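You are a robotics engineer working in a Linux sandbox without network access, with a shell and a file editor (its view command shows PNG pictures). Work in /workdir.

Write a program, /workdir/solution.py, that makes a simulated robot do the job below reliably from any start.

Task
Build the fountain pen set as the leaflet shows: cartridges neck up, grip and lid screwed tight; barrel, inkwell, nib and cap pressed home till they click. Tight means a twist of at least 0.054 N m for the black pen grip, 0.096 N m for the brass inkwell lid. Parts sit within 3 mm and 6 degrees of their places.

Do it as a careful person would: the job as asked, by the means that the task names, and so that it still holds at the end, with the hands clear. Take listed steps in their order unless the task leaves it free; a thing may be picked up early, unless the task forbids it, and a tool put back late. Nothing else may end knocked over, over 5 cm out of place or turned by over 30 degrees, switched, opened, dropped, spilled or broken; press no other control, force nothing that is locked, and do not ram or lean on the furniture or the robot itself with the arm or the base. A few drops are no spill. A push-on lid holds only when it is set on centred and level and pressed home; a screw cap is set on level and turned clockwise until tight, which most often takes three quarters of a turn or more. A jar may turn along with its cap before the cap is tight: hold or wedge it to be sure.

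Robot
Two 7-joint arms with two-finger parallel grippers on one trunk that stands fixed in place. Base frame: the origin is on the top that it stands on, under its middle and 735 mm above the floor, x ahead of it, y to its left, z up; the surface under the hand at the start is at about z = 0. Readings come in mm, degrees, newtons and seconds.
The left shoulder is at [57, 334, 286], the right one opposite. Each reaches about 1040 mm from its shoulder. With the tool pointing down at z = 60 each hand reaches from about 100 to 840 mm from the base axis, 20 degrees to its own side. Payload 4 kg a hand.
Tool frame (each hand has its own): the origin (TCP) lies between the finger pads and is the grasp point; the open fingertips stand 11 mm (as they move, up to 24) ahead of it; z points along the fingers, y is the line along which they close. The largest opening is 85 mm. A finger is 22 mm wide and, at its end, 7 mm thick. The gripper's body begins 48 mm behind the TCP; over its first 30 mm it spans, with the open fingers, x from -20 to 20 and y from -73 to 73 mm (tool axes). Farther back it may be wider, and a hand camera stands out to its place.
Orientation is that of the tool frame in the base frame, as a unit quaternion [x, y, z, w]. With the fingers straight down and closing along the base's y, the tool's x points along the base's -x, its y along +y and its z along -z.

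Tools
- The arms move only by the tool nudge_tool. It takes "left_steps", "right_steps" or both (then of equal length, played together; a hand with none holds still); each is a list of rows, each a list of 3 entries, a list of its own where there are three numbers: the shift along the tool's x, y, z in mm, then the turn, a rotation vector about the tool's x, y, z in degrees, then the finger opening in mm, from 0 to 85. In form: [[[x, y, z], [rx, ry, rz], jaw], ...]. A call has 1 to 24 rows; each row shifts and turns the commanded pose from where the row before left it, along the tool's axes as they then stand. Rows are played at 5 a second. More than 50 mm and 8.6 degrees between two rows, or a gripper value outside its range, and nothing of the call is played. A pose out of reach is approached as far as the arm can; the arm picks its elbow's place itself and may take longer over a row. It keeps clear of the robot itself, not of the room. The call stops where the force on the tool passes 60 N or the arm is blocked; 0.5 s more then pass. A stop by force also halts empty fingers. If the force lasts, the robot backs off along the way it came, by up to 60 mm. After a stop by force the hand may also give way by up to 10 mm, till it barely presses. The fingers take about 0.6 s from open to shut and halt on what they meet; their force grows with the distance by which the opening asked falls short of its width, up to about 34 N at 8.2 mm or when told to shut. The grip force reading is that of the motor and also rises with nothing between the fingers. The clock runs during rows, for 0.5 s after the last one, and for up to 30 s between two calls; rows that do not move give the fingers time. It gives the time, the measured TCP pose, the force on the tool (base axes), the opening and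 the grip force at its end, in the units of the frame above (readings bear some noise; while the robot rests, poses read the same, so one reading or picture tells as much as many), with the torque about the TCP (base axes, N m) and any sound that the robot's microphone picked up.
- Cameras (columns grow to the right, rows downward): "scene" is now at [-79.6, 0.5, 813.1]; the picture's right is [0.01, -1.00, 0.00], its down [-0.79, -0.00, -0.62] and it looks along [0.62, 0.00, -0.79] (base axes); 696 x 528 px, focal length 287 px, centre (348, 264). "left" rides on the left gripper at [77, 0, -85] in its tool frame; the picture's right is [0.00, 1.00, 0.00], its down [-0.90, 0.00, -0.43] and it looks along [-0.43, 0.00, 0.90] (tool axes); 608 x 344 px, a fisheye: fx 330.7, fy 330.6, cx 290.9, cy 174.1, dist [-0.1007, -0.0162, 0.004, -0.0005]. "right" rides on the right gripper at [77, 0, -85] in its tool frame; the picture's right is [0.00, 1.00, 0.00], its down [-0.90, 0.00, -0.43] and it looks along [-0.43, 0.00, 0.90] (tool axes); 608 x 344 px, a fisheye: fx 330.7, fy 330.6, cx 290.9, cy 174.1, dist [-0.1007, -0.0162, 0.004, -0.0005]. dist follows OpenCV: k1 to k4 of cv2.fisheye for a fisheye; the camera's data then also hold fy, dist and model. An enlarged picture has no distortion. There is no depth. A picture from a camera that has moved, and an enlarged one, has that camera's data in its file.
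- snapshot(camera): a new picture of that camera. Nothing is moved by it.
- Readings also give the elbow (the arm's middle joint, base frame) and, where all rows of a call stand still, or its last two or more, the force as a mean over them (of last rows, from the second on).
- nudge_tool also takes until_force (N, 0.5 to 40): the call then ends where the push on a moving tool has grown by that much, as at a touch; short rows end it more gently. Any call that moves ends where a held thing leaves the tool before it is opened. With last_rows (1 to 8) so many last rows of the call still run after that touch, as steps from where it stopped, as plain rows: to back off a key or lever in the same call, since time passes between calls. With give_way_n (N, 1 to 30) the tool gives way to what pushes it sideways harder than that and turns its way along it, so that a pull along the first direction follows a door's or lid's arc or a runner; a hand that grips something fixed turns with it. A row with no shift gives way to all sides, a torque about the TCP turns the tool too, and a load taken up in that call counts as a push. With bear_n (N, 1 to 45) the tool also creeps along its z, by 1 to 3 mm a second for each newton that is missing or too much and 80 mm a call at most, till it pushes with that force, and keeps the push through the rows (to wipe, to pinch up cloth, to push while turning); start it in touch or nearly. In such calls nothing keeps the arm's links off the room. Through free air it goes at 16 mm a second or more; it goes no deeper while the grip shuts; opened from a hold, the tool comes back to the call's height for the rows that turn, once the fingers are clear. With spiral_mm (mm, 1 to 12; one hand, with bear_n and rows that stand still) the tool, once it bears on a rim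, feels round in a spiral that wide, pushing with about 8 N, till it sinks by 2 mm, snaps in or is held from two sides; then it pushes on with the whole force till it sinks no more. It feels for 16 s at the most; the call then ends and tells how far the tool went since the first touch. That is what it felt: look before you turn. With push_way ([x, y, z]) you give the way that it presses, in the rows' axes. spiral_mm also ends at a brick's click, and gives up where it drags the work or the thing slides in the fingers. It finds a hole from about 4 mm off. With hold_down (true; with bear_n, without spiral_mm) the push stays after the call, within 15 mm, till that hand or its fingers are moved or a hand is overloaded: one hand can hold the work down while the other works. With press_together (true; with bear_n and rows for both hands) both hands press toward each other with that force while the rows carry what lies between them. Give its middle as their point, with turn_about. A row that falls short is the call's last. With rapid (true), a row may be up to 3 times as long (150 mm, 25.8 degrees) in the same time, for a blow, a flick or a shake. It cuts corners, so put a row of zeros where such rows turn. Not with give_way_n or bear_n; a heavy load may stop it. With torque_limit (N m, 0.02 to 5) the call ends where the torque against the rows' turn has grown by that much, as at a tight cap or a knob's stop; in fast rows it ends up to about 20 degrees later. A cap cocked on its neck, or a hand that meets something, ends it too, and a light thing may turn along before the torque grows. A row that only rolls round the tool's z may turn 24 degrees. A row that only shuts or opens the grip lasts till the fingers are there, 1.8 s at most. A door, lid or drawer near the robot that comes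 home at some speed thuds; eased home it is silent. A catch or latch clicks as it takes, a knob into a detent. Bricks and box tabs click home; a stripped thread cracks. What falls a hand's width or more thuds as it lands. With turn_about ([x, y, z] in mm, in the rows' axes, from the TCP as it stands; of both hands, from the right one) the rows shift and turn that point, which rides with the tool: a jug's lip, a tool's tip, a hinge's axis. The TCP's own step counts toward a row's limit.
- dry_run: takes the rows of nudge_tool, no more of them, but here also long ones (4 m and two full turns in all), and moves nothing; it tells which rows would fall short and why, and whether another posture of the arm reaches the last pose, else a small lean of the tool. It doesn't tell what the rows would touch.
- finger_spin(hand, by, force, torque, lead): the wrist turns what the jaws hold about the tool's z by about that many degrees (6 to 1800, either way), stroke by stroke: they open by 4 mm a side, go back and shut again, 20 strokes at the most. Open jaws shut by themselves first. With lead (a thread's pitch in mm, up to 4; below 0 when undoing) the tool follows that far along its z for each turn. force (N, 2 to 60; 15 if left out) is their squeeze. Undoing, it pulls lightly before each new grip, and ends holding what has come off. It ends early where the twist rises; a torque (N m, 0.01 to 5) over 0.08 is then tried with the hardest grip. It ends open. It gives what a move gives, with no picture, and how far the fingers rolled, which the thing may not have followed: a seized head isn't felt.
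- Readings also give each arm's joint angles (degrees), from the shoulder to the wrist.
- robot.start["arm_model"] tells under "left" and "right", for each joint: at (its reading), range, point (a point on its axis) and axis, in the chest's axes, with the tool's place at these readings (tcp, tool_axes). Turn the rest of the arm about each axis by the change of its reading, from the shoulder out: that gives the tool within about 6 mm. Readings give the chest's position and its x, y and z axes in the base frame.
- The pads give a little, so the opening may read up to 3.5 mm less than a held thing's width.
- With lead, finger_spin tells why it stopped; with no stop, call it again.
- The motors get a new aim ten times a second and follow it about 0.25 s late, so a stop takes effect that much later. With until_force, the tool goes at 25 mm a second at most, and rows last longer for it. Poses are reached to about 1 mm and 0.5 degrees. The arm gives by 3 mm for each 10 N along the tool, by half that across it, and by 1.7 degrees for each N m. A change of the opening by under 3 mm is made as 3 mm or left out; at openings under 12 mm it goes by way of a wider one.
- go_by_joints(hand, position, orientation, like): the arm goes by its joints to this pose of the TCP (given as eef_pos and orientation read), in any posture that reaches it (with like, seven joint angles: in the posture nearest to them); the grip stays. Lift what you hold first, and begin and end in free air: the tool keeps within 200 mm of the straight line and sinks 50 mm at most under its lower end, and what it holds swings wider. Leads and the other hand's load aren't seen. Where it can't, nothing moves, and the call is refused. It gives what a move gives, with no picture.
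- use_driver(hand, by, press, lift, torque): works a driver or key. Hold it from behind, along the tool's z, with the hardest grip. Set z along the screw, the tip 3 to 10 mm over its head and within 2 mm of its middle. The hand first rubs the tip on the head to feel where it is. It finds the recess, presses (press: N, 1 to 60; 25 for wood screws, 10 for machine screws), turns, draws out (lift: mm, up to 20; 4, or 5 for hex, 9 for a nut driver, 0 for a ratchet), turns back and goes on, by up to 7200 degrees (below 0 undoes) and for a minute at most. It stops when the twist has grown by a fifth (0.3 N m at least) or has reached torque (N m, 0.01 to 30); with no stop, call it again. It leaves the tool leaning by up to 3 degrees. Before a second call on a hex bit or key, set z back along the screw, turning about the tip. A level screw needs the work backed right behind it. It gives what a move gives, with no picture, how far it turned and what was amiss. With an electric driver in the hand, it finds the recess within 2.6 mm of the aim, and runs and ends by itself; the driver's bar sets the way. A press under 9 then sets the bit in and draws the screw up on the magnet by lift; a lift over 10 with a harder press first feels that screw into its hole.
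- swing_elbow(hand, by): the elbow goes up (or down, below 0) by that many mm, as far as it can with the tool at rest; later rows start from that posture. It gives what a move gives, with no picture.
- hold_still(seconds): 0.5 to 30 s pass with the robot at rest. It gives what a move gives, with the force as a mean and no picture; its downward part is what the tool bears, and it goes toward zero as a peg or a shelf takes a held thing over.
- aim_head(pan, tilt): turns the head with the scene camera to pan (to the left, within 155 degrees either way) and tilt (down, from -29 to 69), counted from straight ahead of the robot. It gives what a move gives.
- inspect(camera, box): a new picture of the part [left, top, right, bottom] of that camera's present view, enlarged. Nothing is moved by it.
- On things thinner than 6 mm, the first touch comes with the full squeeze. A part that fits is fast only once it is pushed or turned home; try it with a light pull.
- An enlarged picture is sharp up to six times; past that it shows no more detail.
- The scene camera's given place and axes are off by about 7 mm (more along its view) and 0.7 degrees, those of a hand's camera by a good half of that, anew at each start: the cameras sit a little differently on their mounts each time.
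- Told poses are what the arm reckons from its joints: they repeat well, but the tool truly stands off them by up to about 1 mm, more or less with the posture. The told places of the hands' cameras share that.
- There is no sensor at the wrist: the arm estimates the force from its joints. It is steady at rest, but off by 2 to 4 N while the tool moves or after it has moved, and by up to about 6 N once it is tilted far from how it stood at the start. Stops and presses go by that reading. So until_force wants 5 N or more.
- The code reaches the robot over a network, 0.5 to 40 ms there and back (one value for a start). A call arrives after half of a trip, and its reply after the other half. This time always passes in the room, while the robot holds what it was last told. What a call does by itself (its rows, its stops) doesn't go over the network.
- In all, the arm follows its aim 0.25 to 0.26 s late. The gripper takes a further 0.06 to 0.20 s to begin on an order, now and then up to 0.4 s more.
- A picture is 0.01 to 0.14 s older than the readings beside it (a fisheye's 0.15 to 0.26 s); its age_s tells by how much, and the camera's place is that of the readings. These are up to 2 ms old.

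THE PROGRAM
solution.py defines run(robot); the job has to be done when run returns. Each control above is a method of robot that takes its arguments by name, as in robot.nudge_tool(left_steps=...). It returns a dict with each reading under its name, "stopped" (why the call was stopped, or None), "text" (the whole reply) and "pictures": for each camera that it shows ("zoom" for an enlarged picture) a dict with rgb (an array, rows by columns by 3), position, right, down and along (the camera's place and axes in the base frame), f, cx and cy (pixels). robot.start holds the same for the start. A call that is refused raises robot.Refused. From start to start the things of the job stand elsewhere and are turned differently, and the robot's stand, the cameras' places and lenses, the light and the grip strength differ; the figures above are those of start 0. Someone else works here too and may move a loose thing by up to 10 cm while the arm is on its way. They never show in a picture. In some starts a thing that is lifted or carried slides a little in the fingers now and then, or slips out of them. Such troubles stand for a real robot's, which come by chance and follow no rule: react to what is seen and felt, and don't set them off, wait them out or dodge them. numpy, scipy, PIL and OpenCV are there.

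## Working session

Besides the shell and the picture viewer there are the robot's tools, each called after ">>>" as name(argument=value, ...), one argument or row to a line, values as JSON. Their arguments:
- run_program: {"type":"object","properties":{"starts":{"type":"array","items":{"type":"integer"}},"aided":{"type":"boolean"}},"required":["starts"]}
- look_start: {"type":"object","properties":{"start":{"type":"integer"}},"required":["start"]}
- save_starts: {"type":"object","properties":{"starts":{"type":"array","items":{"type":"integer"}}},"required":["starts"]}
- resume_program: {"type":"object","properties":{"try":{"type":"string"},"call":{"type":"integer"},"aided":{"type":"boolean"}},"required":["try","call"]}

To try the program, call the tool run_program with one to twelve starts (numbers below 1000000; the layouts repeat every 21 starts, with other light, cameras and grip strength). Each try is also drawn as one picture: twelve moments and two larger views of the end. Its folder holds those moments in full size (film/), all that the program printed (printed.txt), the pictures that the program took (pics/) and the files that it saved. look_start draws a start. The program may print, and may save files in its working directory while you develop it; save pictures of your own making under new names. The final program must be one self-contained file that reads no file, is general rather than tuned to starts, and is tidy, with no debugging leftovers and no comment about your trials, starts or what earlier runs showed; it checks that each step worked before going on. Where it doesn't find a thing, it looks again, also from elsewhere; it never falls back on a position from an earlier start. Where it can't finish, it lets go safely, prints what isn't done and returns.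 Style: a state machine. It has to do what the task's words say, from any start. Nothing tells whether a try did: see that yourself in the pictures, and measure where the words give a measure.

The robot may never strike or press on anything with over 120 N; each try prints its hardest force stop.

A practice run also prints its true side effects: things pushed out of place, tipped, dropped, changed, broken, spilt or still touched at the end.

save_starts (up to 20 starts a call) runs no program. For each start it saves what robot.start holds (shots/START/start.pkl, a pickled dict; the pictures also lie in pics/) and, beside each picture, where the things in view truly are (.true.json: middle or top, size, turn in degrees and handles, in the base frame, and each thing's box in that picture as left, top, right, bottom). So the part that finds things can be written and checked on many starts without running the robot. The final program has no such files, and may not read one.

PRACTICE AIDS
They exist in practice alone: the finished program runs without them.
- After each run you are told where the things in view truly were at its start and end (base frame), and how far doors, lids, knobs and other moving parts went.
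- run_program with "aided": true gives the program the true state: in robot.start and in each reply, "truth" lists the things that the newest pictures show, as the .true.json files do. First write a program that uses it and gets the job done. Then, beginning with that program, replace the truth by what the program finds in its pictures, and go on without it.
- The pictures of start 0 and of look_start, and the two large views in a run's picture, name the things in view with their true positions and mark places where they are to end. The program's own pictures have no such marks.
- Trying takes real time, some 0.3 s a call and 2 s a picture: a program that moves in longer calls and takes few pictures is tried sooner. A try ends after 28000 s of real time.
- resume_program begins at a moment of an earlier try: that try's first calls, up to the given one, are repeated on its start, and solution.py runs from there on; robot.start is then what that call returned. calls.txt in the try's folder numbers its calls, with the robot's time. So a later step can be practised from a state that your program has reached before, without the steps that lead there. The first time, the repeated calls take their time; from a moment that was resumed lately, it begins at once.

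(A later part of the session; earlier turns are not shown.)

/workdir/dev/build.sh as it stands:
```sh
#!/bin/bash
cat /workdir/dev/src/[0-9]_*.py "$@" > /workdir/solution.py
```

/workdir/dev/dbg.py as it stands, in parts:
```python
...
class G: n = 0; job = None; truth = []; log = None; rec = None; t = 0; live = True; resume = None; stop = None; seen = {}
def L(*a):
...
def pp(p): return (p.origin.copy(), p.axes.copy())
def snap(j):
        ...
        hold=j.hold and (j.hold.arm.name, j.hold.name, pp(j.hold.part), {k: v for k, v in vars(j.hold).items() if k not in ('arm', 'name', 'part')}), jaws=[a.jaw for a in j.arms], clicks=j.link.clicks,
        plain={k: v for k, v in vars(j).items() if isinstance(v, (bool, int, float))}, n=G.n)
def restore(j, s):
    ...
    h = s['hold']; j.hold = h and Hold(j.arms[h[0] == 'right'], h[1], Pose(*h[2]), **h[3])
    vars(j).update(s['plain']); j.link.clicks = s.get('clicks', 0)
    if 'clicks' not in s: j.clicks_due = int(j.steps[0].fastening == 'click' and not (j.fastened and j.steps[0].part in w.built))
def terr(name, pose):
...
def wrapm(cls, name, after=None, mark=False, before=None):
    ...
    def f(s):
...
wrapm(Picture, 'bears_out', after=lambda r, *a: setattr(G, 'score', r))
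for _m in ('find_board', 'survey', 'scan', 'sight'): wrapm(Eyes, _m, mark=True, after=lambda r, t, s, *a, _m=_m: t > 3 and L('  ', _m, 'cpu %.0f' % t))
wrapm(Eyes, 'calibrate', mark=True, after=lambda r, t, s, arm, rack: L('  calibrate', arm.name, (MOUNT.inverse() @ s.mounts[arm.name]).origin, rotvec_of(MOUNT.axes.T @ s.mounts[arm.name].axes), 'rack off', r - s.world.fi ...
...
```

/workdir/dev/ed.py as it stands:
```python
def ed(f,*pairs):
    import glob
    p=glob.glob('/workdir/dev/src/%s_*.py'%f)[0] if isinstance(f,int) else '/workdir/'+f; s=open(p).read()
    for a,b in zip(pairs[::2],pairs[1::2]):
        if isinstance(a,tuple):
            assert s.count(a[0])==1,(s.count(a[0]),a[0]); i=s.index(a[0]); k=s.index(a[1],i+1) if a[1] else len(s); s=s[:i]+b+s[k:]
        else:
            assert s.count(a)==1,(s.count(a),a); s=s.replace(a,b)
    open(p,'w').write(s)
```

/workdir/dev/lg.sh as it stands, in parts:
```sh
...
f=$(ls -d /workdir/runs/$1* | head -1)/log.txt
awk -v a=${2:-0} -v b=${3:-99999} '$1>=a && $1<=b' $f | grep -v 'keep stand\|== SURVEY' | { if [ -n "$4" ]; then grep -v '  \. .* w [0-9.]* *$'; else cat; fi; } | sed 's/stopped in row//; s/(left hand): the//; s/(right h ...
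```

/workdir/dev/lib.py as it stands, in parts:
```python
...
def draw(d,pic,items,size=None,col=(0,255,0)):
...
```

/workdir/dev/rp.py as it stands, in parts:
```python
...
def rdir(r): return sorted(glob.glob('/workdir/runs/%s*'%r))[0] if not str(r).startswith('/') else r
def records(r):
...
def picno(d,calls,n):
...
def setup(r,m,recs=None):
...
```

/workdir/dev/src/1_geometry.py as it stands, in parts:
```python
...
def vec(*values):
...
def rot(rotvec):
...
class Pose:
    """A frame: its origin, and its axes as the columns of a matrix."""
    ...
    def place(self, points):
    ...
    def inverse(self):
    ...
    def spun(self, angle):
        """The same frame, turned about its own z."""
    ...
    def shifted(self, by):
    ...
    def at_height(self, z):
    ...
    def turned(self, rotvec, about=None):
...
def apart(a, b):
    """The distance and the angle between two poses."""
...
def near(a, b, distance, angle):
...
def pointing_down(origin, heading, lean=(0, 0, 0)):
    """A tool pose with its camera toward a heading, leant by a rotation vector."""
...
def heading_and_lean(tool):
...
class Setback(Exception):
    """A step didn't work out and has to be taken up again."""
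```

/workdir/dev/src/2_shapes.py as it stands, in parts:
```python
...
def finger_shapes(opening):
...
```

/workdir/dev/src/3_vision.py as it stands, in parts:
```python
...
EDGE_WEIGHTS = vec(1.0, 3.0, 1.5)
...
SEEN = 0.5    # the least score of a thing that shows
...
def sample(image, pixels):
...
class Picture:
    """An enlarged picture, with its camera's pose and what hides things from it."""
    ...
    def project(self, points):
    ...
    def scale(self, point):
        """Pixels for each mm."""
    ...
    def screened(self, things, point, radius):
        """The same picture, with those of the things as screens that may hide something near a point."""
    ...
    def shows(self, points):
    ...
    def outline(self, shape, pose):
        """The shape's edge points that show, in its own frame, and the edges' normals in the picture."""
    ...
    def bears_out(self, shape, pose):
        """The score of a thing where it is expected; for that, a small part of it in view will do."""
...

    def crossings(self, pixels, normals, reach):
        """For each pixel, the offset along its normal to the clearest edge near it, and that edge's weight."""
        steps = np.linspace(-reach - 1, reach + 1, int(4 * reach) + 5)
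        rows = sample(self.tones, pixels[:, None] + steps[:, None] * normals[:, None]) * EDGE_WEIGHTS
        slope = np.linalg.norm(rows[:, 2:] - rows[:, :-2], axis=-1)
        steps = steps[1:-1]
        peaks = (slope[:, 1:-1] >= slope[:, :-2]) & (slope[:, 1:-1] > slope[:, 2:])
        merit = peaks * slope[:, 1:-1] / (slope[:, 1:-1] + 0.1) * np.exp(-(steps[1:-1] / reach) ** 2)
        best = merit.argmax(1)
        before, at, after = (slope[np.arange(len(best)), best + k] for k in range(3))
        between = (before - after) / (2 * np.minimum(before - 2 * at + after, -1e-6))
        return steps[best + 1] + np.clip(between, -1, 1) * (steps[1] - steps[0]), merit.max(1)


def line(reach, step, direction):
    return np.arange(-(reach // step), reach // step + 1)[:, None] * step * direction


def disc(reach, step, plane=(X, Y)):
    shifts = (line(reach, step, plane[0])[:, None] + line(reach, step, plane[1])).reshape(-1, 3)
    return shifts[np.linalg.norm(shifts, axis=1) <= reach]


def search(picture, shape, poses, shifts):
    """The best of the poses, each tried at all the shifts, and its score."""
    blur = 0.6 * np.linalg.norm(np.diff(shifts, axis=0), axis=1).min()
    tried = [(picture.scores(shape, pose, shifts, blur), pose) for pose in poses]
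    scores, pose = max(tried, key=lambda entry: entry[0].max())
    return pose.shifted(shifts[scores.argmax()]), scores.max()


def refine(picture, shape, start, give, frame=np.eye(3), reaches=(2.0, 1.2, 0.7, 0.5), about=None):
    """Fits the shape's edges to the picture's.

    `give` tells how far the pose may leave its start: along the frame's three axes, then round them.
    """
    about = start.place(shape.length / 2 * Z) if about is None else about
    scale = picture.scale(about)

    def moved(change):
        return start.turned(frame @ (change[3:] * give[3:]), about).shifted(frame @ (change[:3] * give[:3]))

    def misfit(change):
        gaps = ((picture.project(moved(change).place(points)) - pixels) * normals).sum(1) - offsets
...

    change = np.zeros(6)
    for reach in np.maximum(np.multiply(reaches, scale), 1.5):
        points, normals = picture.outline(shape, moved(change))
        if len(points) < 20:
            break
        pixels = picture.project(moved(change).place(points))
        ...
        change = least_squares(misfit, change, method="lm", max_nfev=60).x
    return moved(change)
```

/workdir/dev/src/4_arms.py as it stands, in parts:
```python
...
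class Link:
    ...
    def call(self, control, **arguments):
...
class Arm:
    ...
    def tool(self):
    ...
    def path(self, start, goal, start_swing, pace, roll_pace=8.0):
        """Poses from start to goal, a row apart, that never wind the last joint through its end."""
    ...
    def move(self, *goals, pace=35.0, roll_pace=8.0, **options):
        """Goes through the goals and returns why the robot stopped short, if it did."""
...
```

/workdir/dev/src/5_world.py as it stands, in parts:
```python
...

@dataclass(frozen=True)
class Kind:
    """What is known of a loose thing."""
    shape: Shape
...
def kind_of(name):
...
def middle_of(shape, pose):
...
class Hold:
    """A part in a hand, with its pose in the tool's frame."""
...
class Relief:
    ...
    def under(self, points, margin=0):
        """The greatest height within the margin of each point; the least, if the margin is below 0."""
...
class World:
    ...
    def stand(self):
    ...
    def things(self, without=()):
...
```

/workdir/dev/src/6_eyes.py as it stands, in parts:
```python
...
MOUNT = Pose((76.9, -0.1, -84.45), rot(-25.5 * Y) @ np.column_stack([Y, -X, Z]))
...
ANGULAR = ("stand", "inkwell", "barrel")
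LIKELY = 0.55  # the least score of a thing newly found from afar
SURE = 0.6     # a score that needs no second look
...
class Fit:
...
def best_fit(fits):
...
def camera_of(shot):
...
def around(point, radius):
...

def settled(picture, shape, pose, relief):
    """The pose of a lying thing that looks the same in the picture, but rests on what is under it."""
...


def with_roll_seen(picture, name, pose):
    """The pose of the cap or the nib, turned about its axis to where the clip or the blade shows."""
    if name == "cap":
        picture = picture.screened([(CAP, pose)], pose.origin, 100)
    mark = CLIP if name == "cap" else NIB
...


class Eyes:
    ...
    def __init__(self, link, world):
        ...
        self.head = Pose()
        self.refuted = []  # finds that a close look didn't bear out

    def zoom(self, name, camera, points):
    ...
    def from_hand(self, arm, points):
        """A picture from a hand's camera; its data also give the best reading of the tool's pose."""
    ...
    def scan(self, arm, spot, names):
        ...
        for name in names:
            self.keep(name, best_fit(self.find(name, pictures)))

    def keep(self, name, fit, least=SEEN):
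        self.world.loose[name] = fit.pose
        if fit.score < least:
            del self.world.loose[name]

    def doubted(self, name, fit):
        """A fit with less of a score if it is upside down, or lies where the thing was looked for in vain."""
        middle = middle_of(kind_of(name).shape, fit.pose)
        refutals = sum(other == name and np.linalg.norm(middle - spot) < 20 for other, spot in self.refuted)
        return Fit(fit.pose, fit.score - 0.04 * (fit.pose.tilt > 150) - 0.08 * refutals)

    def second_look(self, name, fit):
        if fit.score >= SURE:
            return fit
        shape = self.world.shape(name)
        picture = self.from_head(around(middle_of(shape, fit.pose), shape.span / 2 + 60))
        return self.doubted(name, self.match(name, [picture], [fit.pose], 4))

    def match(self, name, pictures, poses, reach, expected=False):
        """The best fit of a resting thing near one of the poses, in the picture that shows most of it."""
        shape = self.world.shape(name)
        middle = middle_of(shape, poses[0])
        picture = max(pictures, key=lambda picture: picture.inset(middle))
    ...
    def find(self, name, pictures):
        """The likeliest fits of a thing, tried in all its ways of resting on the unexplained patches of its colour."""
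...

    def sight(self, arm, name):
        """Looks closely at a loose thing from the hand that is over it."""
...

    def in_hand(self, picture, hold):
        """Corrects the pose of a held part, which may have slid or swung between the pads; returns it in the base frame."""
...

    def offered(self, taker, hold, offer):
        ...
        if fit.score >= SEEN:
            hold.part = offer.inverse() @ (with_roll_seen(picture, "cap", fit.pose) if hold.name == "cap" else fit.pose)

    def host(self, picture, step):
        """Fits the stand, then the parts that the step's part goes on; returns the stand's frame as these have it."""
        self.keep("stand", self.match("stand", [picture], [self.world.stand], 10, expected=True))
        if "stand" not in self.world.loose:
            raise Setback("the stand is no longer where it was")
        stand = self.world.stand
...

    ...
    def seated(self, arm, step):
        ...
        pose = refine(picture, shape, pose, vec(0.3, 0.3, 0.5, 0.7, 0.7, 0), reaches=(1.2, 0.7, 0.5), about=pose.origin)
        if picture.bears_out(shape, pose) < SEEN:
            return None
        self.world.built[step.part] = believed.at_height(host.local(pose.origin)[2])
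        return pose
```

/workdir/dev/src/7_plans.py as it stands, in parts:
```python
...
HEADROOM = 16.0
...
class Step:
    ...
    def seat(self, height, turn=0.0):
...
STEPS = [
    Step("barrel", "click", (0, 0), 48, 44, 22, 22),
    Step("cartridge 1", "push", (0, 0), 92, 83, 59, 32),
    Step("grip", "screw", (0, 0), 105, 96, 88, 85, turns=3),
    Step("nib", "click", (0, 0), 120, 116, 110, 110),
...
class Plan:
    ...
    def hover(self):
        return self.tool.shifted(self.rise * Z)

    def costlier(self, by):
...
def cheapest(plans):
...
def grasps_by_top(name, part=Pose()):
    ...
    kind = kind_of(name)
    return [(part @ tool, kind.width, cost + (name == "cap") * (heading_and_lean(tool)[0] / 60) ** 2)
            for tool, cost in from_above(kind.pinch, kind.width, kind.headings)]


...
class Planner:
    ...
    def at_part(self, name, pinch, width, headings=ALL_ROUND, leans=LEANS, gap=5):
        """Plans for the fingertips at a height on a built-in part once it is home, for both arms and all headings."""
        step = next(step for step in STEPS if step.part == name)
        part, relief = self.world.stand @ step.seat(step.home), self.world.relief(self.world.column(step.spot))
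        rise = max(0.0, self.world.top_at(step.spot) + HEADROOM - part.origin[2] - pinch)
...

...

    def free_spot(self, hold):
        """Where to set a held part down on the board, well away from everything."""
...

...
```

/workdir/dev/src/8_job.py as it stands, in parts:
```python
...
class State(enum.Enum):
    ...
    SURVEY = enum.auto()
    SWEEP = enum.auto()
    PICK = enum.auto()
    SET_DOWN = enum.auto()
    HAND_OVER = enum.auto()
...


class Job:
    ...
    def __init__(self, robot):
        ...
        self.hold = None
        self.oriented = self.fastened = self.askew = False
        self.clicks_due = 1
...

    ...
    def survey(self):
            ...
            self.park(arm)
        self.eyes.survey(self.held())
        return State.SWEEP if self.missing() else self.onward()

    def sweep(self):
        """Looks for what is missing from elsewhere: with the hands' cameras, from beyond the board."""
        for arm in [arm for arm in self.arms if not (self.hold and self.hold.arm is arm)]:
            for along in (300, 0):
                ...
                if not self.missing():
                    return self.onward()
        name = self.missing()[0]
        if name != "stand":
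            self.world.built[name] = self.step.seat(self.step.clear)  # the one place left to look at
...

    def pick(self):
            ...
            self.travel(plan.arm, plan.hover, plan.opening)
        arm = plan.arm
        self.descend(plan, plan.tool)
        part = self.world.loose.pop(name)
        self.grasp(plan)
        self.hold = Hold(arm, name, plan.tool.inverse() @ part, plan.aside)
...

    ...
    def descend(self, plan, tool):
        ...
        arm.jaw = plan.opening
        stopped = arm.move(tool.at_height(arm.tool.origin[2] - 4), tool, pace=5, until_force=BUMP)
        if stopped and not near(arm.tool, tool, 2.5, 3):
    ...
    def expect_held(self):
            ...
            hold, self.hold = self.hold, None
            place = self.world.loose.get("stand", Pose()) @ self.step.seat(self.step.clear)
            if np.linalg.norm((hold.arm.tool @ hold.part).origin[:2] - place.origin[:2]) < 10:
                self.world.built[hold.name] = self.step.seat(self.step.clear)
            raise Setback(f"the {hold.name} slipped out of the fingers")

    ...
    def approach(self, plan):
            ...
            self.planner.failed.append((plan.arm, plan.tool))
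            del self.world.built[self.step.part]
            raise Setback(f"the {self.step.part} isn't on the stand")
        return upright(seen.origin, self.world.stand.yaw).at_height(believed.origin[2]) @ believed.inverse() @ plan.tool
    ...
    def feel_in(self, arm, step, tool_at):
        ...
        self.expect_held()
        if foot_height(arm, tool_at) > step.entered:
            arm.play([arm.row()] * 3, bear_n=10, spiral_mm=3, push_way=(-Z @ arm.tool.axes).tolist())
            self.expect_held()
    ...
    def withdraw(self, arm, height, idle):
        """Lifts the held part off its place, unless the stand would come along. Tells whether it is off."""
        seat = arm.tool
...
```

```bash
cd /workdir/dev; python tr.py 038_start11 280 300 lid inkwell; cat tr.py mont.py; sed -n 1,60p rp.py; ls ../runs/038_start11/pics | awk -F_ '$1>=283 && $1<=312' | grep png | tr '\n' ' '
```

```text
280 nudge inkwell [367, 202, 42] y105.0 t0 | lid [487, -325, 36] y-28.0 t1 |
281 nudge lid [489, -326, 56] y-28.0 t1 |
282 nudge lid [368, 201, 84] y-28.0 t1 |
285 nudge lid [367, 202, 73] y-29.0 t0 |
286 nudge lid [369, 202, 67] y-28.0 t7 |
287 nudge inkwell [367, 202, 42] y104.0 t0 | lid [362, 201, 66] y-6.0 t20 |
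from rp import *
r,a,b=sys.argv[1],int(sys.argv[2]),int(sys.argv[3]); names=sys.argv[4:]; last={}
for x in records(r):
    if x[0]=='call' and a<=x[1]<=b and x[4].get('truth'):
        out=[]
        for o in x[4]['truth']:
            k=o['name'].split()[-1]
            if k in names:
                s='%s %s y%s t%s |'%(k,[int(v) for v in o['centre']],o['yaw'],o['tilt'])
                key=(k,round(o['centre'][0]/40),round(o['centre'][1]/30)) if k=='cartridge' else k
                if last.get(key)!=s: out.append(s); last[key]=s
        if out: print(x[1],x[2][:5],*out)
import sys
from PIL import Image
cols=int(sys.argv[1]); ims=[Image.open(f).convert('RGB') for f in sys.argv[2:]]
w=max(i.width for i in ims); h=max(i.height for i in ims)
m=Image.new('RGB',(w*cols,h*((len(ims)+cols-1)//cols)))
for k,i in enumerate(ims): m.paste(i,((k%cols)*w,(k//cols)*h))
if m.width>1900: m=m.resize((1900,int(m.height*1900/m.width)),Image.LANCZOS)
m.save('/tmp/a.png')
"""offline replay helpers"""
from lib import *
import os,json
exec(compile(open('/workdir/dev/dbg.py').read(),'/workdir/dev/dbg.py','exec'))
class Stop(Exception): pass
def rdir(r): return sorted(glob.glob('/workdir/runs/%s*'%r))[0] if not str(r).startswith('/') else r
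def records(r):
    out=[]; f=open(rdir(r)+'/rec.pkl','rb')
    while True:
        try: out.append(pickle.load(f))
        except Exception: return out
class Fake:
    class Refused(Exception): pass
    def __init__(s,r,recs,n):
        s.dir=rdir(r); s.calls={x[1]:x for x in recs if x[0]=='call'}; s.n=n; k=n
        while k not in s.calls or 'left_eef_pos' not in s.calls[k][4]: k=k-1 if k>0 else 0
        s.start=dict(s.calls[k][4],pictures={}); s.shots=[]
        for k in sorted(s.calls):
            if k<=n and s.calls[k][4].get('truth'): G.truth=s.calls[k][4]['truth']
    def __getattr__(s,c):
        def f(**a):
            s.n+=1
            if s.n not in s.calls or s.calls[s.n][2]!=c: raise Stop('%d: wanted %s'%(s.n,c))
            r=dict(s.calls[s.n][4]); r['pictures']={k:dict(v,rgb=cv2.imread('%s/pics/%03d_%s.png'%(s.dir,picno(s.dir,s.calls,s.n),k))[...,::-1].copy()) for k,v in r['pictures'].items()}
            s.shots+=list(r['pictures'].values()); return r
        return f
def picno(d,calls,n):
    nums=sorted({int(os.path.basename(f)[:-4].split('_')[0]) for f in glob.glob(d+'/pics/*.png')}-{0}); have=[k for k in sorted(calls) if k and calls[k][4].get('pictures')]
    return nums[len(nums)-len(have)+have.index(n)]
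def marks(r,name=None): return [x for x in records(r) if x[0]=='mark' and (name is None or x[2].endswith('.'+name))]
def setup(r,m,recs=None):
    fk=Fake(r,recs or records(r),m[1]); G.n=m[1]; G.job=j=Job(fk); restore(j,m[4])
    dec=lambda a:{'arm':lambda:j.arms[a[1]=='right'],'step':lambda:next(s for s in STEPS if s.part==a[1]),'hold':lambda:j.hold,'pose':lambda:Pose(*a[1]),'plain':lambda:a[1],'other':lambda:None}[a[0]]()
    c,n=m[2].split('.'); return j,fk,functools.partial(getattr(j if c=='Job' else j.eyes,n),*map(dec,m[3]))
def replay(r,name,n):
    m=[x for x in marks(r,name) if x[1]>=n][0]; j,fk,f=setup(r,m)
    try: res=f()
    except (Stop,Setback) as e: res=e
    return j,fk,res
def resume(r,name,n,extra=''):
    m=[x for x in marks(r) if x[2]=='Job.'+name and x[1]>=n][0]
    open('/tmp/res.py','w').write('G.resume=%r\n%s\n'%(base64.b64encode(pickle.dumps((name,m[4]))),extra))
    os.system('/workdir/dev/build.sh /workdir/dev/dbg.py /tmp/res.py'); print('resume at call',m[1])
if __name__=='__main__':
    if sys.argv[1]=='resume': resume(sys.argv[2],sys.argv[3],int(sys.argv[4]),*sys.argv[5:])
    else: print(replay(sys.argv[1],sys.argv[2],int(sys.argv[3]))[2])
284_zoom.png 285_zoom.png 288_zoom.png 297_zoom.png 309_zoom.png 
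```

```bash
cd /workdir/dev; cat > pic.py <<'E'
"""pic.py RUN call... -> /tmp/a.png of the pictures returned by these calls"""
from rp import *
r=sys.argv[1]; R=records(r); calls={x[1]:x for x in R if x[0]=='call'}; fs=[]
for n in map(int,sys.argv[2:]):
    while not calls[n][4].get('pictures'): n-=1
    fs+=['%s/pics/%03d_%s.png'%(rdir(r),picno(rdir(r),calls,n),k) for k in calls[n][4]['pictures']]
os.system('python /workdir/dev/mont.py %d %s'%(min(3,len(fs)),' '.join(fs)))
E
python pic.py 038_start11 284 291 318
```

```text
(no output)
```

View /tmp/a.png

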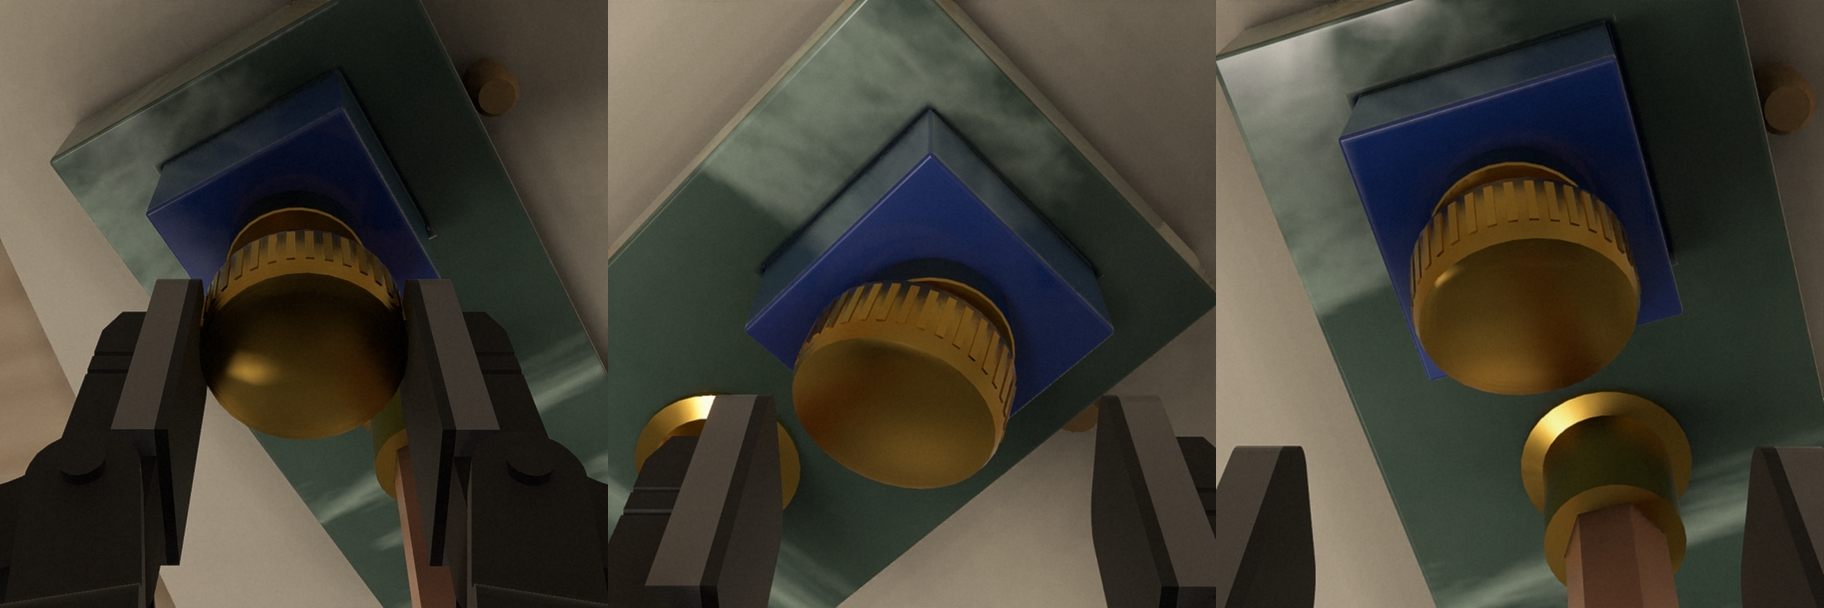

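```bash
cd /workdir/dev; for r in ../runs/03[2378]* ../runs/026*; do [ -f $r/log.txt ] && awk -v r=$(basename $r) '/== /{on=($4=="INSERT" && $5=="lid")} on && /uf|until_force|spiral|feel_in|\. nudge . 2 /{ $2=""; s=s " | " $0} /== SCREW lid/{if(s)print r, s; s=""}' $r/log.txt | sed 's/\. nudge//g; s/stopped in row//g; s/{.until_force.: 7.0}//g; s/ \+/ /g; s/(r[a-z]* hand)[^|]*/T /g;s/(left hand)[^|]*/T /g; s/w 3[0-9.]*//g' | cut -c1-210; done; cat > /tmp/l2.py <<'E'
import sys; sys.path.insert(0,'/workdir/dev')
from rp import *
for r in sorted(glob.glob('/workdir/runs/03[2378]*')):
    if not os.path.exists(r+'/rec.pkl'): continue
    on=False; out=[]
    for x in records(r):
        if x[0]=='mark' and x[2].startswith('Job.') and x[2]!='Job.aim': on = x[2]=='Job.insert' and x[4]['steps'][0]=='lid'
        if x[0]=='call' and on and x[2]=='nudge_tool':
            T={o['name'].split()[-1]:o for o in x[4].get('truth',[])}
            if 'lid' in T and 'inkwell' in T and T['lid']['centre'][2]<75: out.append('%s t%s'%((np.array(T['lid']['centre'])-T['inkwell']['centre']).astype(int).tolist(),T['lid']['tilt']))
    print(r[14:],*out)
E
python /tmp/l2.py
```

```text
032_start1 | 287 r 5 [224.7 146.3 85.3] F [-0.5 -2.8 5.3]  ['heard: pop'] | 287 feel_in True foot 49.5 | 289 r 2 [225.5 146.6 109.5] F [ 0.2 -0.4 0. ] w 40.5
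032_start7 | 309 l 5 [243.2 33.8 84.7] F [-1.3 -0.5 1.1]  5 T | 309 feel_in True foot 50.8 | 311 l 2 [243.2 33.9 112.7] F [-0.5 -1.1 -0.8] 
033_start4 | 280 r 5 [179.1 76.8 88.7] F [ 0.3 3.5 -0.6]  5 T | 281 r 3 {'bear_n': 10, 'spiral_mm': 3} [179.9 76.5 86. ] F [1.6 5.2 4.9]  ['heard: pop'] | 281 feel_in True foot 50.1 | 283 r 2 [179.5 73.6 108.4]
033_start5 | 332 l 2 [253. 148.1 92.3] F [-3.1 -2.6 0.3]  | 333 l 5 [252.6 147.4 85.7] F [-2.2 -3. 1.3]  5 T | 333 feel_in True foot 49.8 | 335 l 2 [252.5 147.8 112.4] F [-2.4 -1.7 -1.2] w 40.5
033_start9 | 292 l 5 [300.1 166.4 85.5] F [ 0.2 -1. 1.4]  5 T | 292 feel_in True foot 49.5 | 294 l 2 [300. 166.7 111.9] F [-0.4 -0.9 -1. ] w 40.4
037_start2 | 272 r 2 [254.8 292.7 104.3] F [-0.5 -1.2 2.3]  | 278 r 2 [247.2 291.4 92.6] F [-0.4 -0.6 0.6]  | 279 r 5 [247.3 290.7 85.5] F [-0.7 2.1 3.3]  ['heard: pop'] | 279 feel_in True foot 49.6 | 281 r 2 [
037_start3 | 281 r 2 [248.2 179.9 92.1] F [0.8 0.5 1.2]  | 282 r 5 [247.7 180.5 84.5] F [ 0.8 -3.5 2.5]  ['heard: pop'] | 282 feel_in True foot 48.7 | 284 r 2 [247.9 181.4 111.9] F [ 1.1 0.4 -0.6] w 40.3
038_start10 | 318 l 2 [380.1 261.9 94.1] F [-0.9 0.9 -0.5]  | 319 l 5 [380.6 262.1 86.8] F [-0.9 1.4 4.1]  | 319 feel_in True foot 49.6 | 321 l 2 [380. 261.6 111.7] F [-3.7 2.1 -2.8] w 40.7
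038_start11 | 285 r 2 [366. 202. 92.3] F [ 0.1 -0.2 -0.8]  | 286 r 5 [367.9 202.2 86.5] F [-0.2 -2.8 5.5]  | 286 feel_in True foot 50.7 | 288 r 2 [368. 202. 110.8] F [ 0. -0.8 0.1] w 40.5
038_start8 | 299 r 2 [288. 236.6 92.8] F [ 0.8 -1.2 1.6]  | 300 r 5 [287.1 236.8 84.9] F [ 0.5 -0.4 3.8]  | 300 feel_in True foot 49.1 | 302 r 2 [287.4 236.2 111. ] F [ 1.1 -1.8 0.2] w 40.3
026_start0 | 299 r 2 [247.1 247.1 93.1] F [-0.5 -2.7 -1.8]  | 300 r 5 [246.1 247.5 84.7] F [ 0.5 -2.1 1.9]  | 300 feel_in True foot 48.9 | 302 r 2 [246.4 247.9 111.8] F [ 0.5 -1.9 -1. ] w 40.5
032_start1 [0, 0, 30] t1 [0, 0, 23] t0 [0, 0, 23] t0 [0, 0, 23] t0
032_start4
032_start5
032_start7 [0, 0, 29] t2 [0, 0, 23] t0 [0, 0, 23] t0 [0, 0, 23] t0
033_start19
033_start4 [-3, 0, 30] t1 [-3, 0, 26] t4 [0, -1, 23] t0 [0, 0, 23] t0 [0, 0, 23] t0
033_start5 [60, -161, -26] t0 [0, 1, 29] t0 [0, 0, 23] t0 [0, 0, 23] t0 [0, 0, 23] t0
033_start9 [-2, 2, 30] t1 [0, 0, 23] t0 [0, 0, 23] t0 [0, 0, 23] t0
037_start10
037_start2 [0, 0, 30] t1 [0, 0, 23] t0 [0, 0, 23] t0 [0, 0, 23] t0
037_start3 [0, -1, 30] t1 [0, 0, 23] t0 [0, 0, 23] t0 [0, 0, 23] t0
037_start6
038_start10 [0, -2, 30] t1 [0, 0, 23] t0 [0, 0, 23] t0 [0, 0, 23] t0
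038_start11 [0, 0, 31] t0 [2, 0, 25] t7 [-5, -1, 24] t20 [-5, -1, 24] t20
038_start6
038_start8 [0, 0, 31] t0 [0, 0, 23] t0 [0, 0, 23] t0 [0, 0, 23] t0
```

```bash
cd /workdir/dev
python - <<'E'
from ed import ed
ed(3,('''    def crossings(self''','''def line(reach'''),
'''    def crossings(self, pixels, normals, reach):
        """For each pixel, the offset along its normal to the clearest edge near it, and that edge's weight."""
        steps = np.linspace(-reach - 1, reach + 1, int(4 * reach) + 5)
        rows = sample(self.tones, pixels[:, None] + steps[:, None] * normals[:, None]) * EDGE_WEIGHTS
        slope = np.linalg.norm(rows[:, 2:] - rows[:, :-2], axis=-1)
        steps = steps[1:-1]
        peaks = (slope[:, 1:-1] >= slope[:, :-2]) & (slope[:, 1:-1] > slope[:, 2:])
        merit = peaks * slope[:, 1:-1] / (slope[:, 1:-1] + 0.1) * np.exp(-(steps[1:-1] / reach) ** 2)
        best = merit.argmax(1)
        before, at, after = (slope[np.arange(len(best)), best + k] for k in range(3))
        between = (before - after) / (2 * np.minimum(before - 2 * at + after, -1e-6))
        return steps[best + 1] + np.clip(between, -1, 1) * (steps[1] - steps[0]), merit.max(1)

    def gauge(self, shape, pose, reach, about):
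        """Pairs the shape's edges with the picture's; returns a function that tells how badly another pose fits these."""
        points, normals = self.outline(shape, pose)
        if len(points) < 20:
            return lambda other: np.zeros(0)
        pixels, reach = self.project(pose.place(points)), max(reach * self.scale(about), 1.5)
        offsets, weights = self.crossings(pixels, normals, reach)

        def misfit(other):
            gaps = (((self.project(other.place(points)) - pixels) * normals).sum(1) - offsets) / (0.25 * reach)
            return np.sign(gaps) * np.sqrt(weights * np.log1p(gaps ** 2) * 60 / len(gaps))

        return misfit


class Views:
    """Pictures from different sides that are judged together."""

    def __init__(self, pictures):
        self.pictures = list(pictures)

    def scores(self, *arguments):
        return np.mean([picture.scores(*arguments) for picture in self.pictures], 0)

    def gauge(self, *arguments):
        misfits = [picture.gauge(*arguments) for picture in self.pictures]
        return lambda other: np.concatenate([misfit(other) for misfit in misfits])


''',
'''def search(picture, shape''','''def ball(reach, step):
    shifts = (disc(reach, step)[:, None] + line(reach, step, Z)).reshape(-1, 3)
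    return shifts[np.linalg.norm(shifts, axis=1) <= reach]


def search(picture, shape''',
'''    scale = picture.scale(about)

    def moved''','''
    def moved''',
('''    def misfit(change):''','''    return moved(change)'''),
'''    change = np.zeros(6)
    for reach in reaches:
        misfit = picture.gauge(shape, moved(change), reach, about)
        change = least_squares(lambda trial: np.r_[misfit(moved(trial)), trial], change, method="lm", max_nfev=60).x
''')
ed(6,'''def settled(picture''','''def every_attitude(name, middle):
    """Poses of a part with its middle at a point, and its axis spread evenly over all directions."""
    kind, count = kind_of(name), 200
    axes = [rot(137.5 * k * Z) @ rot(np.degrees(np.arccos(1 - (2 * k + 1) / count)) * Y) for k in range(count)]
    return [Pose(middle - kind.shape.length / 2 * tilted[:, 2], tilted).spun(turn)
            for tilted in axes for turn in (np.arange(0, kind.symmetry, 22.5) if name == "inkwell" else [0])]


def settled(picture''',
'''    def sight(self, arm, name):''','''    def fit_freely(self, name, pictures, spot):
        """The best fit of a part in any attitude near a spot, as the pictures show it from different sides."""
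        shape = kind_of(name).shape
        rough = [Fit(*search(Views(pictures), shape, [pose], ball(24, 3))) for pose in every_attitude(name, spot)]
        views = Views(picture.screened(self.world.things([name]), spot, shape.span + 20) for picture in pictures)
        fits = []
        for fit in sorted(rough, key=lambda fit: -fit.score)[:8]:
            middle = middle_of(shape, fit.pose)
            pose, _ = search(views, shape, [fit.pose.turned(turn, middle) for turn in ball(9, 4.5)], ball(4, 1.3))
            if name in ANGULAR:
                pose, _ = search(views, shape, [pose.spun(turn) for turn in range(-30, 31, 6)], ball(2, 1))
            pose = refine(views, shape, pose, vec(2, 2, 2, 4, 4, 4 * (name in ANGULAR)), pose.axes)
            if not any(other is shape and near(place, pose, 8, 360) for other, place in self.world.things([name])):
                fits.append(Fit(pose, views.scores(shape, pose)[0]))
        return best_fit(fits)

    def sight(self, arm, name):''')
E
cat > free_t.py <<'E'
from rp import *
def pics(r,ns):
    R=records(r); calls={x[1]:x for x in R if x[0]=='call'}; out=[]
    for n in ns:
        m=[x for x in R if x[0]=='mark' and x[1]<=n][-1]; j,fk,f=setup(r,m,R); fk.n=n-1
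        k=max(k for k in calls if k<n and 'left_eef_pos' in calls[k][4]); j.link.readings=calls[k][4]
        shot=fk.inspect()['pictures']['zoom']; a=calls[n][3]['camera']; arm=j.arms[a=='right']; tool=camera_of(shot)@MOUNT.inverse()
        out.append((shot,Picture(shot,tool@j.eyes.mounts[a],j.eyes.tones[a],[(finger_shapes(arm.width),tool)])))
    return j,out
if __name__=='__main__':
    r,name=sys.argv[1:3]; spot=vec(*map(float,sys.argv[3].split(','))); j,P=pics(r,list(map(int,sys.argv[4:])))
    j.world.loose.pop(name,None); j.world.built.pop(name,None); t=time.time()
    fit=j.eyes.fit_freely(name,[p for _,p in P],spot); print('%.2f'%fit.score,terr(name,fit.pose),'%.0fs'%(time.time()-t))
    cv2.imwrite('/tmp/a.png',np.hstack([draw(s,p,[(kind_of(name).shape,fit.pose)],400) for s,p in P])[...,::-1])
E
python free_t.py 038_start11 lid 360.8,200.9,76.1 291 318;  python free_t.py 038_start11 lid 375,190,66 291 318; python seat_t.py 038_start8 | tail -12
```

```text
0.82 err [ 0.5 -0.   0.6] tilt 22/20 yaw -165.2/-6.0 16s
0.83 err [-0.  -0.9 -0.6] tilt 21/20 yaw -171.3/-6.0 17s
('barrel', False) 0.9(0.78)
('cartridge1', True) 1.0(0.79)
('cartridge1', False) 0.3(0.78)
('grip', True) 0.0(0.78)
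('grip', False) -0.2(0.79) -0.1(0.79)
('nib', False) -0.5(0.62)
('cap', False) -3.1(0.63)
('inkwell', False) -0.2(0.84)
('lid', True) 0.6(0.76)
('lid', False) 0.4(0.72)
('cartridge', False) 0.1(0.83) -0.1(0.76)
```

```bash
cd /workdir/dev; for r in ../runs/03[378]*; do awk '/== /{on=($4=="PICK")} on && $3=="keep"{print $4, ($4=="cartridge"?$6:$5)}' $r/log.txt; done | sort | awk '{a[$1]=a[$1]" "substr($2,3)} END{for(k in a)print k,a[k]}'
```

```text
barrel  80 82 82 83 83 84 84 84 84 85 85 87
cap  68 68 69 70 72 72 72 73 81 81 83 84 84 85
lid  02 02 50 54 55 55 58 78 79 81 82 82 82 83 83 83 84
inkwell  84 84 86 86 86 87 87 87
cartridge  71 72 72 72 72 72 72 73 73 74 74 74 74 74 74 75 75 75 76 76 76 77 77 77 77 77 80 82 82
nib  56 57 57 60 60 60 60 61 63 63 70
grip  00 61 71 71 72 73 74 75 75 76 76 80 82 83 84 84 84
```

```bash
cd /workdir/dev; python - <<'E'
from ed import ed
ed(6,'''        self.refuted = []  # finds that a close look didn't bear out
''','''        self.leads = {}    # for each missing thing, fits that are worth a close look
        self.refuted = []  # finds that a close look didn't bear out
''',
('''    def keep(self''','''    def doubted('''),
'''    def keep(self, name, fit, least=SEEN):
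        """Takes a fit for the thing's pose if it is good enough, else as a lead. Tells whether it is good enough."""
        if fit.score < least:
            self.lose(name, fit)
            return False
        self.world.loose[name], self.leads[name] = fit.pose, []
        return True

    def lose(self, name, lead):
        self.world.loose.pop(name, None)
        self.world.built.pop(name, None)
        if lead.score > FAINT:
            self.leads.setdefault(name, []).append(lead)

    def follow_lead(self, name):
        """The likeliest spot for a missing part; it and the leads close to it are struck off."""
        shape = kind_of(name).shape
        spot = middle_of(shape, best_fit(self.leads[name]).pose)
        self.leads[name] = [lead for lead in self.leads[name] if np.linalg.norm(middle_of(shape, lead.pose) - spot) > 15]
        return spot

''',
'''LIKELY = 0.55''','''FAINT = 0.35   # the least score of a lead
LIKELY = 0.55''',
'''            self.keep(name, best_fit(self.find(name, pictures)))
''','''            self.keep(name, best_fit(self.find(name, pictures)), LIKELY)
''',
('''    def sight(self, arm, name):''','''    def in_hand('''),
'''    def examine(self, name, pictures, spot):
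        """Tells whether a part is near a spot, be it loose or sitting in its place on the stand."""
        fit, step = self.doubted(name, self.fit_freely(name, pictures, spot)), step_of(name)
        if fit.score < SEEN:
            self.refuted.append((name, spot))
            return False
        self.keep(name, Fit(with_roll_seen(pictures[0], name, fit.pose), fit.score))
        part = self.world.stand.inverse() @ fit.pose
        if np.linalg.norm(part.origin[:2] - step.spot) < 5 and part.tilt < 9 and part.origin[2] < step.entered + 1:
            del self.world.loose[name]
            self.world.built[name] = step.seat(part.origin[2])
        return True

    def sight(self, arm, name):
        """Looks closely at a loose part from the hand that is over it. Tells whether it rests there as expected."""
        shape, pose = self.world.shape(name), self.world.loose[name]
        picture = self.from_hand(arm, around(middle_of(shape, pose), shape.span / 2 + 22))
        fit, racked = self.match(name, [picture], [pose], 12), self.world.racked(name)
        if not racked:
            flipped = self.match(name, [picture], [pose @ Pose(shape.length * Z, rot(180 * X))], 12)
            fit = flipped if flipped.score > fit.score + 0.03 else fit
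            fit.pose = with_roll_seen(picture, name, fit.pose)
        return self.keep(name, fit, SEEN if racked else SURE)

''',
'''    """The pose of the cap or the nib, turned about its axis to where the clip or the blade shows."""
    if name == "cap":
''','''    """The part's pose, turned about its axis to where the cap's clip or the nib's blade shows."""
    if name not in ("cap", "nib"):
        return pose
    if name == "cap":
''',
'''(with_roll_seen(picture, "cap", fit.pose) if hold.name == "cap" else fit.pose)''','''(with_roll_seen(picture, "cap", fit.pose) if hold.name == "cap" else fit.pose)''',
'''        self.keep("stand", self.match("stand", [picture], [self.world.stand], 10, expected=True))
        if "stand" not in self.world.loose:
''','''        if not self.keep("stand", self.match("stand", [picture], [self.world.stand], 10, expected=True)):
''',
'''        if picture.bears_out(shape, pose) < SEEN:
            return None
''','''        if picture.bears_out(shape, pose) < SEEN:
            self.lose(step.part, Fit(host @ believed, SEEN))
            return None
''')
ed(7,'''@dataclass
class Plan:
    """A pose for a hand, reached straight down from `rise` above it."""''','''def step_of(name):
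    return next(step for step in STEPS if step.part == name)


def raised(tool, rise):
    """The tool's pose drawn back upward, as steeply as can be without moving the fingers sideways."""
    way = Z - tool.axes[2, 1] * tool.axes[:, 1]
    return tool.shifted(rise * way / way[2])


@dataclass
class Plan:
    """A pose for a hand, reached from `rise` above it."""''',
'''        return self.tool.shifted(self.rise * Z)
''','''        return raised(self.tool, self.rise)
''',
'''        step = next(step for step in STEPS if step.part == name)
        part''','''        step = step_of(name)
        part''',
'''    return [(part @ tool, kind.width, cost + (name == "cap") * (heading_and_lean(tool)[0] / 60) ** 2)
''','''    return [(part @ tool, kind.width, cost + (name == "cap") * (heading_and_lean(tool)[0] / 60) ** 2)
''',
'''    def free_spot(self, hold):''','''    def viewpoints(self, spot):
        """Two plans for one hand, from which its camera sees a spot from different sides."""
        relief, plans = self.world.relief(), []
        for arm, heading, rise in itertools.product(self.arms, range(0, 360, 30), (80, 120, 160)):
            low = pointing_down(spot + 20 * Z, heading)
            cost = crowding(relief, raised(low, rise - HEADROOM), 85.0) + screening(relief, low, rise) + rise / 50
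            plans.append(Plan(arm, low, cost + strain(arm, raised(low, rise)), rise=rise))
        first = feasible(cheapest(plans), "look closely")
        second = cheapest(plan for plan in plans if plan.arm is first.arm and 80 < apart(plan.tool, first.tool)[1] < 130)
        return first, feasible(second, "look closely")

    def free_spot(self, hold):''')
ed(8,'''    SWEEP = enum.auto()
''','''    SWEEP = enum.auto()
    EXAMINE = enum.auto()
''','self.oriented = self.fastened = self.askew = False','self.oriented = self.examined = self.fastened = self.askew = False',
'''        self.eyes.survey(self.held())
        return State.SWEEP if self.missing() else self.onward()
''','''        self.eyes.survey(self.held())
        self.examined = False
        if self.missing() == [self.step.part] and best_fit(self.eyes.leads.get(self.step.part, [])).score >= SEEN:
            return State.EXAMINE
        return State.SWEEP if self.missing() else self.onward()
''',
('''        name = self.missing()[0]
''','''        arm = plan.arm
        self.descend(plan, plan.tool)'''),
'''        if "stand" in self.missing():
            raise Setback("the stand is nowhere in sight")
        return State.EXAMINE

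    def examine(self):
        """Follows the leads to the missing part, and looks at each spot closely from two sides."""
        name = self.step.part
        while self.eyes.leads.get(name):
            spot, pictures = self.eyes.follow_lead(name), []
            for plan in self.planner.viewpoints(spot):
                self.travel(plan.arm, plan.hover, 85.0)
                pictures.append(self.eyes.from_hand(plan.arm, around(spot, kind_of(name).shape.span / 2 + 35)))
            if self.eyes.examine(name, pictures, spot):
                self.examined = True
                return self.onward()
        raise Setback(f"the {name} is nowhere in sight")

    def pick(self):
        """Goes over the part, looks at it unless that has just been done, grasps it and lifts it."""
        name = self.step.part
        plan = self.planner.pick(self.step)
        for _ in range(0 if self.examined else 3):
            self.travel(plan.arm, plan.hover, plan.opening)
            if not self.eyes.sight(plan.arm, name):
                return State.EXAMINE
            plan = self.planner.pick(self.step)
            if near(plan.arm.tool.at_height(0), plan.hover.at_height(0), 5, 8):
                break
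        else:
            self.travel(plan.arm, plan.hover, plan.opening)
''',
('''        part = self.world.loose.pop(name)
''','''        return self.onward()

    def set_down'''),
'''        part, idle = self.world.loose[name], arm.upthrust
        self.eyes.lose(name, Fit(part, SEEN))
        self.grasp(plan)
        self.hold = Hold(arm, name, plan.tool.inverse() @ part, plan.aside)
        if not self.withdraw(arm, plan.hover.origin[2], idle):
            self.hold = None
            raise Setback(f"the {name} is stuck")
''',
'''        stopped = arm.move(tool.at_height(arm.tool.origin[2] - 4), tool, pace=5''','''        stopped = arm.move(raised(tool, arm.tool.origin[2] - 4 - tool.origin[2]), tool, pace=5''',
('''            place = self.world.loose.get("stand", Pose())''','''            raise Setback(f"the {hold.name} slipped'''),
'''            shape = kind_of(hold.name).shape
            middle = middle_of(shape, hold.arm.tool @ hold.part)
            self.eyes.leads[hold.name] = [Fit(Pose(middle).at_height(self.world.relief().under(middle, 4) - 10), SEEN)]
''',
'''            del self.world.built[self.step.part]
''','',
'''        if foot_height(arm, tool_at) > step.entered:
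''','''        if foot_height(arm, tool_at) > step.entered or step.clear - step.let_go < 5:  # or too shallow to tell
''',
'''"""Lifts the held part off its place, unless the stand would come along. Tells whether it is off."""''',
'''"""Lifts the held part, unless something heavy would come along. Tells whether it is lifted."""''')
ed('dev/dbg.py',"for _m in ('find_board', 'survey', 'scan', 'sight')","""wrapm(Eyes, 'fit_freely', after=lambda r, t, s, name, pics, spot: L('  fit_freely', name, spot, '%.2f' % r.score, terr(name, r.pose), 'cpu %.0f' % t))
for _m in ('find_board', 'survey', 'scan', 'sight')""",
"plain={k: v","leads={k: [(pp(f.pose), f.score) for f in v] for k, v in e.leads.items()}, plain={k: v",
"    vars(j).update(s['plain'])","    e.leads = {k: [Fit(Pose(*p), sc) for p, sc in v] for k, v in s.get('leads', {}).items()}\n    vars(j).update(s['plain'])")
E
sed -n '/def expect_held/,/def let_go/p' src/8_job.py; tail -32 dbg.py; grep -h "keep \(lid\|grip\) 0.0" -B6 ../runs/03[378]*/log.txt | cut -c1-150 | head -30
```

```text
    def expect_held(self):
        if self.hold and self.hold.arm.width < 3:
            hold, self.hold = self.hold, None
            shape = kind_of(hold.name).shape
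            middle = middle_of(shape, hold.arm.tool @ hold.part)
            self.eyes.leads[hold.name] = [Fit(Pose(middle).at_height(self.world.relief().under(middle, 4) - 10), SEEN)]
            raise Setback(f"the {hold.name} slipped out of the fingers")

    def let_go(self, plan):
wrapm(Job, 'aim', mark=True)
wrapm(Picture, 'bears_out', after=lambda r, *a: setattr(G, 'score', r))
wrapm(Eyes, 'fit_freely', after=lambda r, t, s, name, pics, spot: L('  fit_freely', name, spot, '%.2f' % r.score, terr(name, r.pose), 'cpu %.0f' % t))
for _m in ('find_board', 'survey', 'scan', 'sight'): wrapm(Eyes, _m, mark=True, after=lambda r, t, s, *a, _m=_m: t > 3 and L('  ', _m, 'cpu %.0f' % t))
wrapm(Eyes, 'calibrate', mark=True, after=lambda r, t, s, arm, rack: L('  calibrate', arm.name, (MOUNT.inverse() @ s.mounts[arm.name]).origin, rotvec_of(MOUNT.axes.T @ s.mounts[arm.name].axes), 'rack off', r - s.world.fixed[rack][1].origin, 'cpu %.0f' % t))
wrapm(Eyes, 'keep', after=lambda r, t, s, name, fit, *a: L('  keep', name, '%.2f' % fit.score, fit.pose.origin, terr(name, fit.pose)))
def _ih(s, picture, hold, *a): G.was = hold.part
wrapm(Eyes, 'in_hand', before=_ih, after=lambda r, t, s, pic, hold, *a: L('  in_hand', hold.name, '%.2f' % pic.scores(kind_of(hold.name).shape, r)[0], 'moved', hold.part.origin - G.was.origin, rotvec_of(hold.part.axes @ G.was.axes.T), terr(hold.name, r), 'seen yaw %.1f' % with_roll_seen(pic, 'cap', r).yaw if hold.name == 'cap' else ''))
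wrapm(Eyes, 'barrel_turn', mark=True, after=lambda r, t, s, *a: L('  barrel_turn %.1f' % r, terr('barrel', s.world.stand.spun(r) @ s.world.built['barrel'])))
wrapm(Eyes, 'offered', mark=True, before=_ih, after=lambda r, t, s, taker, hold, offer: L('  offered', hold.name, '%.2f' % G.score, 'moved', hold.part.origin - G.was.origin, rotvec_of(hold.part.axes @ G.was.axes.T), terr(hold.name, offer @ hold.part)))
wrapm(Eyes, 'host', after=lambda r, t, s, pic, step: L('  host off stand', s.world.stand.local(r.place((*step.spot, step.entered))) - (*step.spot, step.entered), rotvec_of(s.world.stand.axes.T @ r.axes)))
wrapm(Eyes, 'seated', mark=True, after=lambda r, t, s, arm, step: L('  seated', step.part, '%.2f' % G.score, r and 'proud %.1f %s' % (s.world.built[step.part].origin[2] - step.home, terr(step.part, r))))
wrapm(Planner, 'pick', after=lambda r, t, s, *a: L('  plan pick', dplan(r)))
wrapm(Planner, 'passing', after=lambda r, t, s, *a: sys._getframe(2).f_code.co_name == 'hand_over' and L('  plan pass', r[0] and r[0].origin, dplan(r[1])))
wrapm(Planner, 'strokes', after=lambda r, t, s, *a: L('  plan strokes', r[1], dplan(r[0])))
wrapm(Job, 'feel_in', after=lambda r, t, s, *a: L('  feel_in', r, 'foot %.1f' % foot_height(a[0], a[2])))
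wrapm(Job, 'press', after=lambda r, t, s, arm, step, goal, idle, *a: L('  press', r, 'goal %.1f idle %.1f' % (goal, idle)))
_sb = Setback.__init__
Setback.__init__ = lambda s, *a: (L('!! SETBACK', *a), _sb(s, *a))[1]
def run(robot):
    G.log, G.rec = open('log.txt', 'w'), open('rec.pkl', 'wb')
    robot.start.setdefault('pictures', {})
    pickle.dump(('call', 0, 'start', {}, {k: v for k, v in robot.start.items() if k != 'pictures'}), G.rec)
    G.job = j = Job(robot)
    try:
        if G.resume:
            name, s = pickle.loads(base64.b64decode(G.resume)); restore(j, s); G.n = s['n']
            first = [State[name.upper()]]; o = j.orient; j.orient = lambda: first.pop() if first else o()
        j.run()
    except SystemExit: print('dev stop')
    except Exception: L(traceback.format_exc()); print(traceback.format_exc())
    L('END cpu %.0f' % time.process_time())
 312   558 == PICK lid
 312   558   plan pick right at [112.2  81.4  27. ] swing -83 lean 0 cost 1.4 open 48
 313   566    . nudge l 15  [330.5 541.  299.8] F [-3.2 -1.3 -0.4] w 84.9  
 314   568    . swing l 0 {'by': 88.10000000000002} [330.2 540.1 299.9] F [-0.5 -1.1  0.6] w 84.9  
 315   574    . nudge r 22  [115.   79.8  65.9] F [ 0.7  3.  -0.7] w 47.7  
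 316   575    . nudge r 1  [112.2  81.2  66.6] F [1.3 2.3 0.3] w 47.7  
 318   576   keep lid 0.02 [118.   88.8   0.1] err [-61.   11.8 -59.4] tilt 0/0 yaw 0.0/64.0
--
 344   605    scan cpu 3
 344   605 == PICK lid
 344   605   plan pick right at [112.5  81.4  27. ] swing -83 lean 0 cost 1.4 open 48
 345   613    . nudge l 15  [329.9 538.6 300.6] F [-0.5 -0.9  1.1] w 84.9  
 346   615    . swing l 0 {'by': 80.79999999999995} [330.5 538.  301. ] F [-0.5 -1.3  0. ] w 84.9  
 347   620    . nudge r 22  [109.9  81.2  67.5] F [-0.2  3.2 -0.2] w 47.7  
 349   621   keep lid 0.02 [124.5  81.2   0.1] err [-54.5   4.2 -59.4] tilt 0/0 yaw 0.0/64.0
--
 122   188 == SURVEY grip
 123   191    . nudge r 15  [ 330.  -540.6  301. ] F [1.7 0.9 1.9] w 27.5  
 125   191 == PICK grip
 125   191   plan pick right at [ 307.5 -122.5   34.3] swing -0 lean 0 cost 3.4 open 28
 126   196    . nudge r 15  [ 306.4 -122.4   71.4] F [1.3 1.5 2.3] w 27.5  
 127   197    . nudge r 1  [ 307.6 -122.6   75. ] F [1.  2.2 2.3] w 27.5  
 129   198   keep grip 0.00 [ 308.8 -131.6   16.9] err [-55.5 -41.7  -0.3] tilt 94/94 yaw 43.1/-34.0
```

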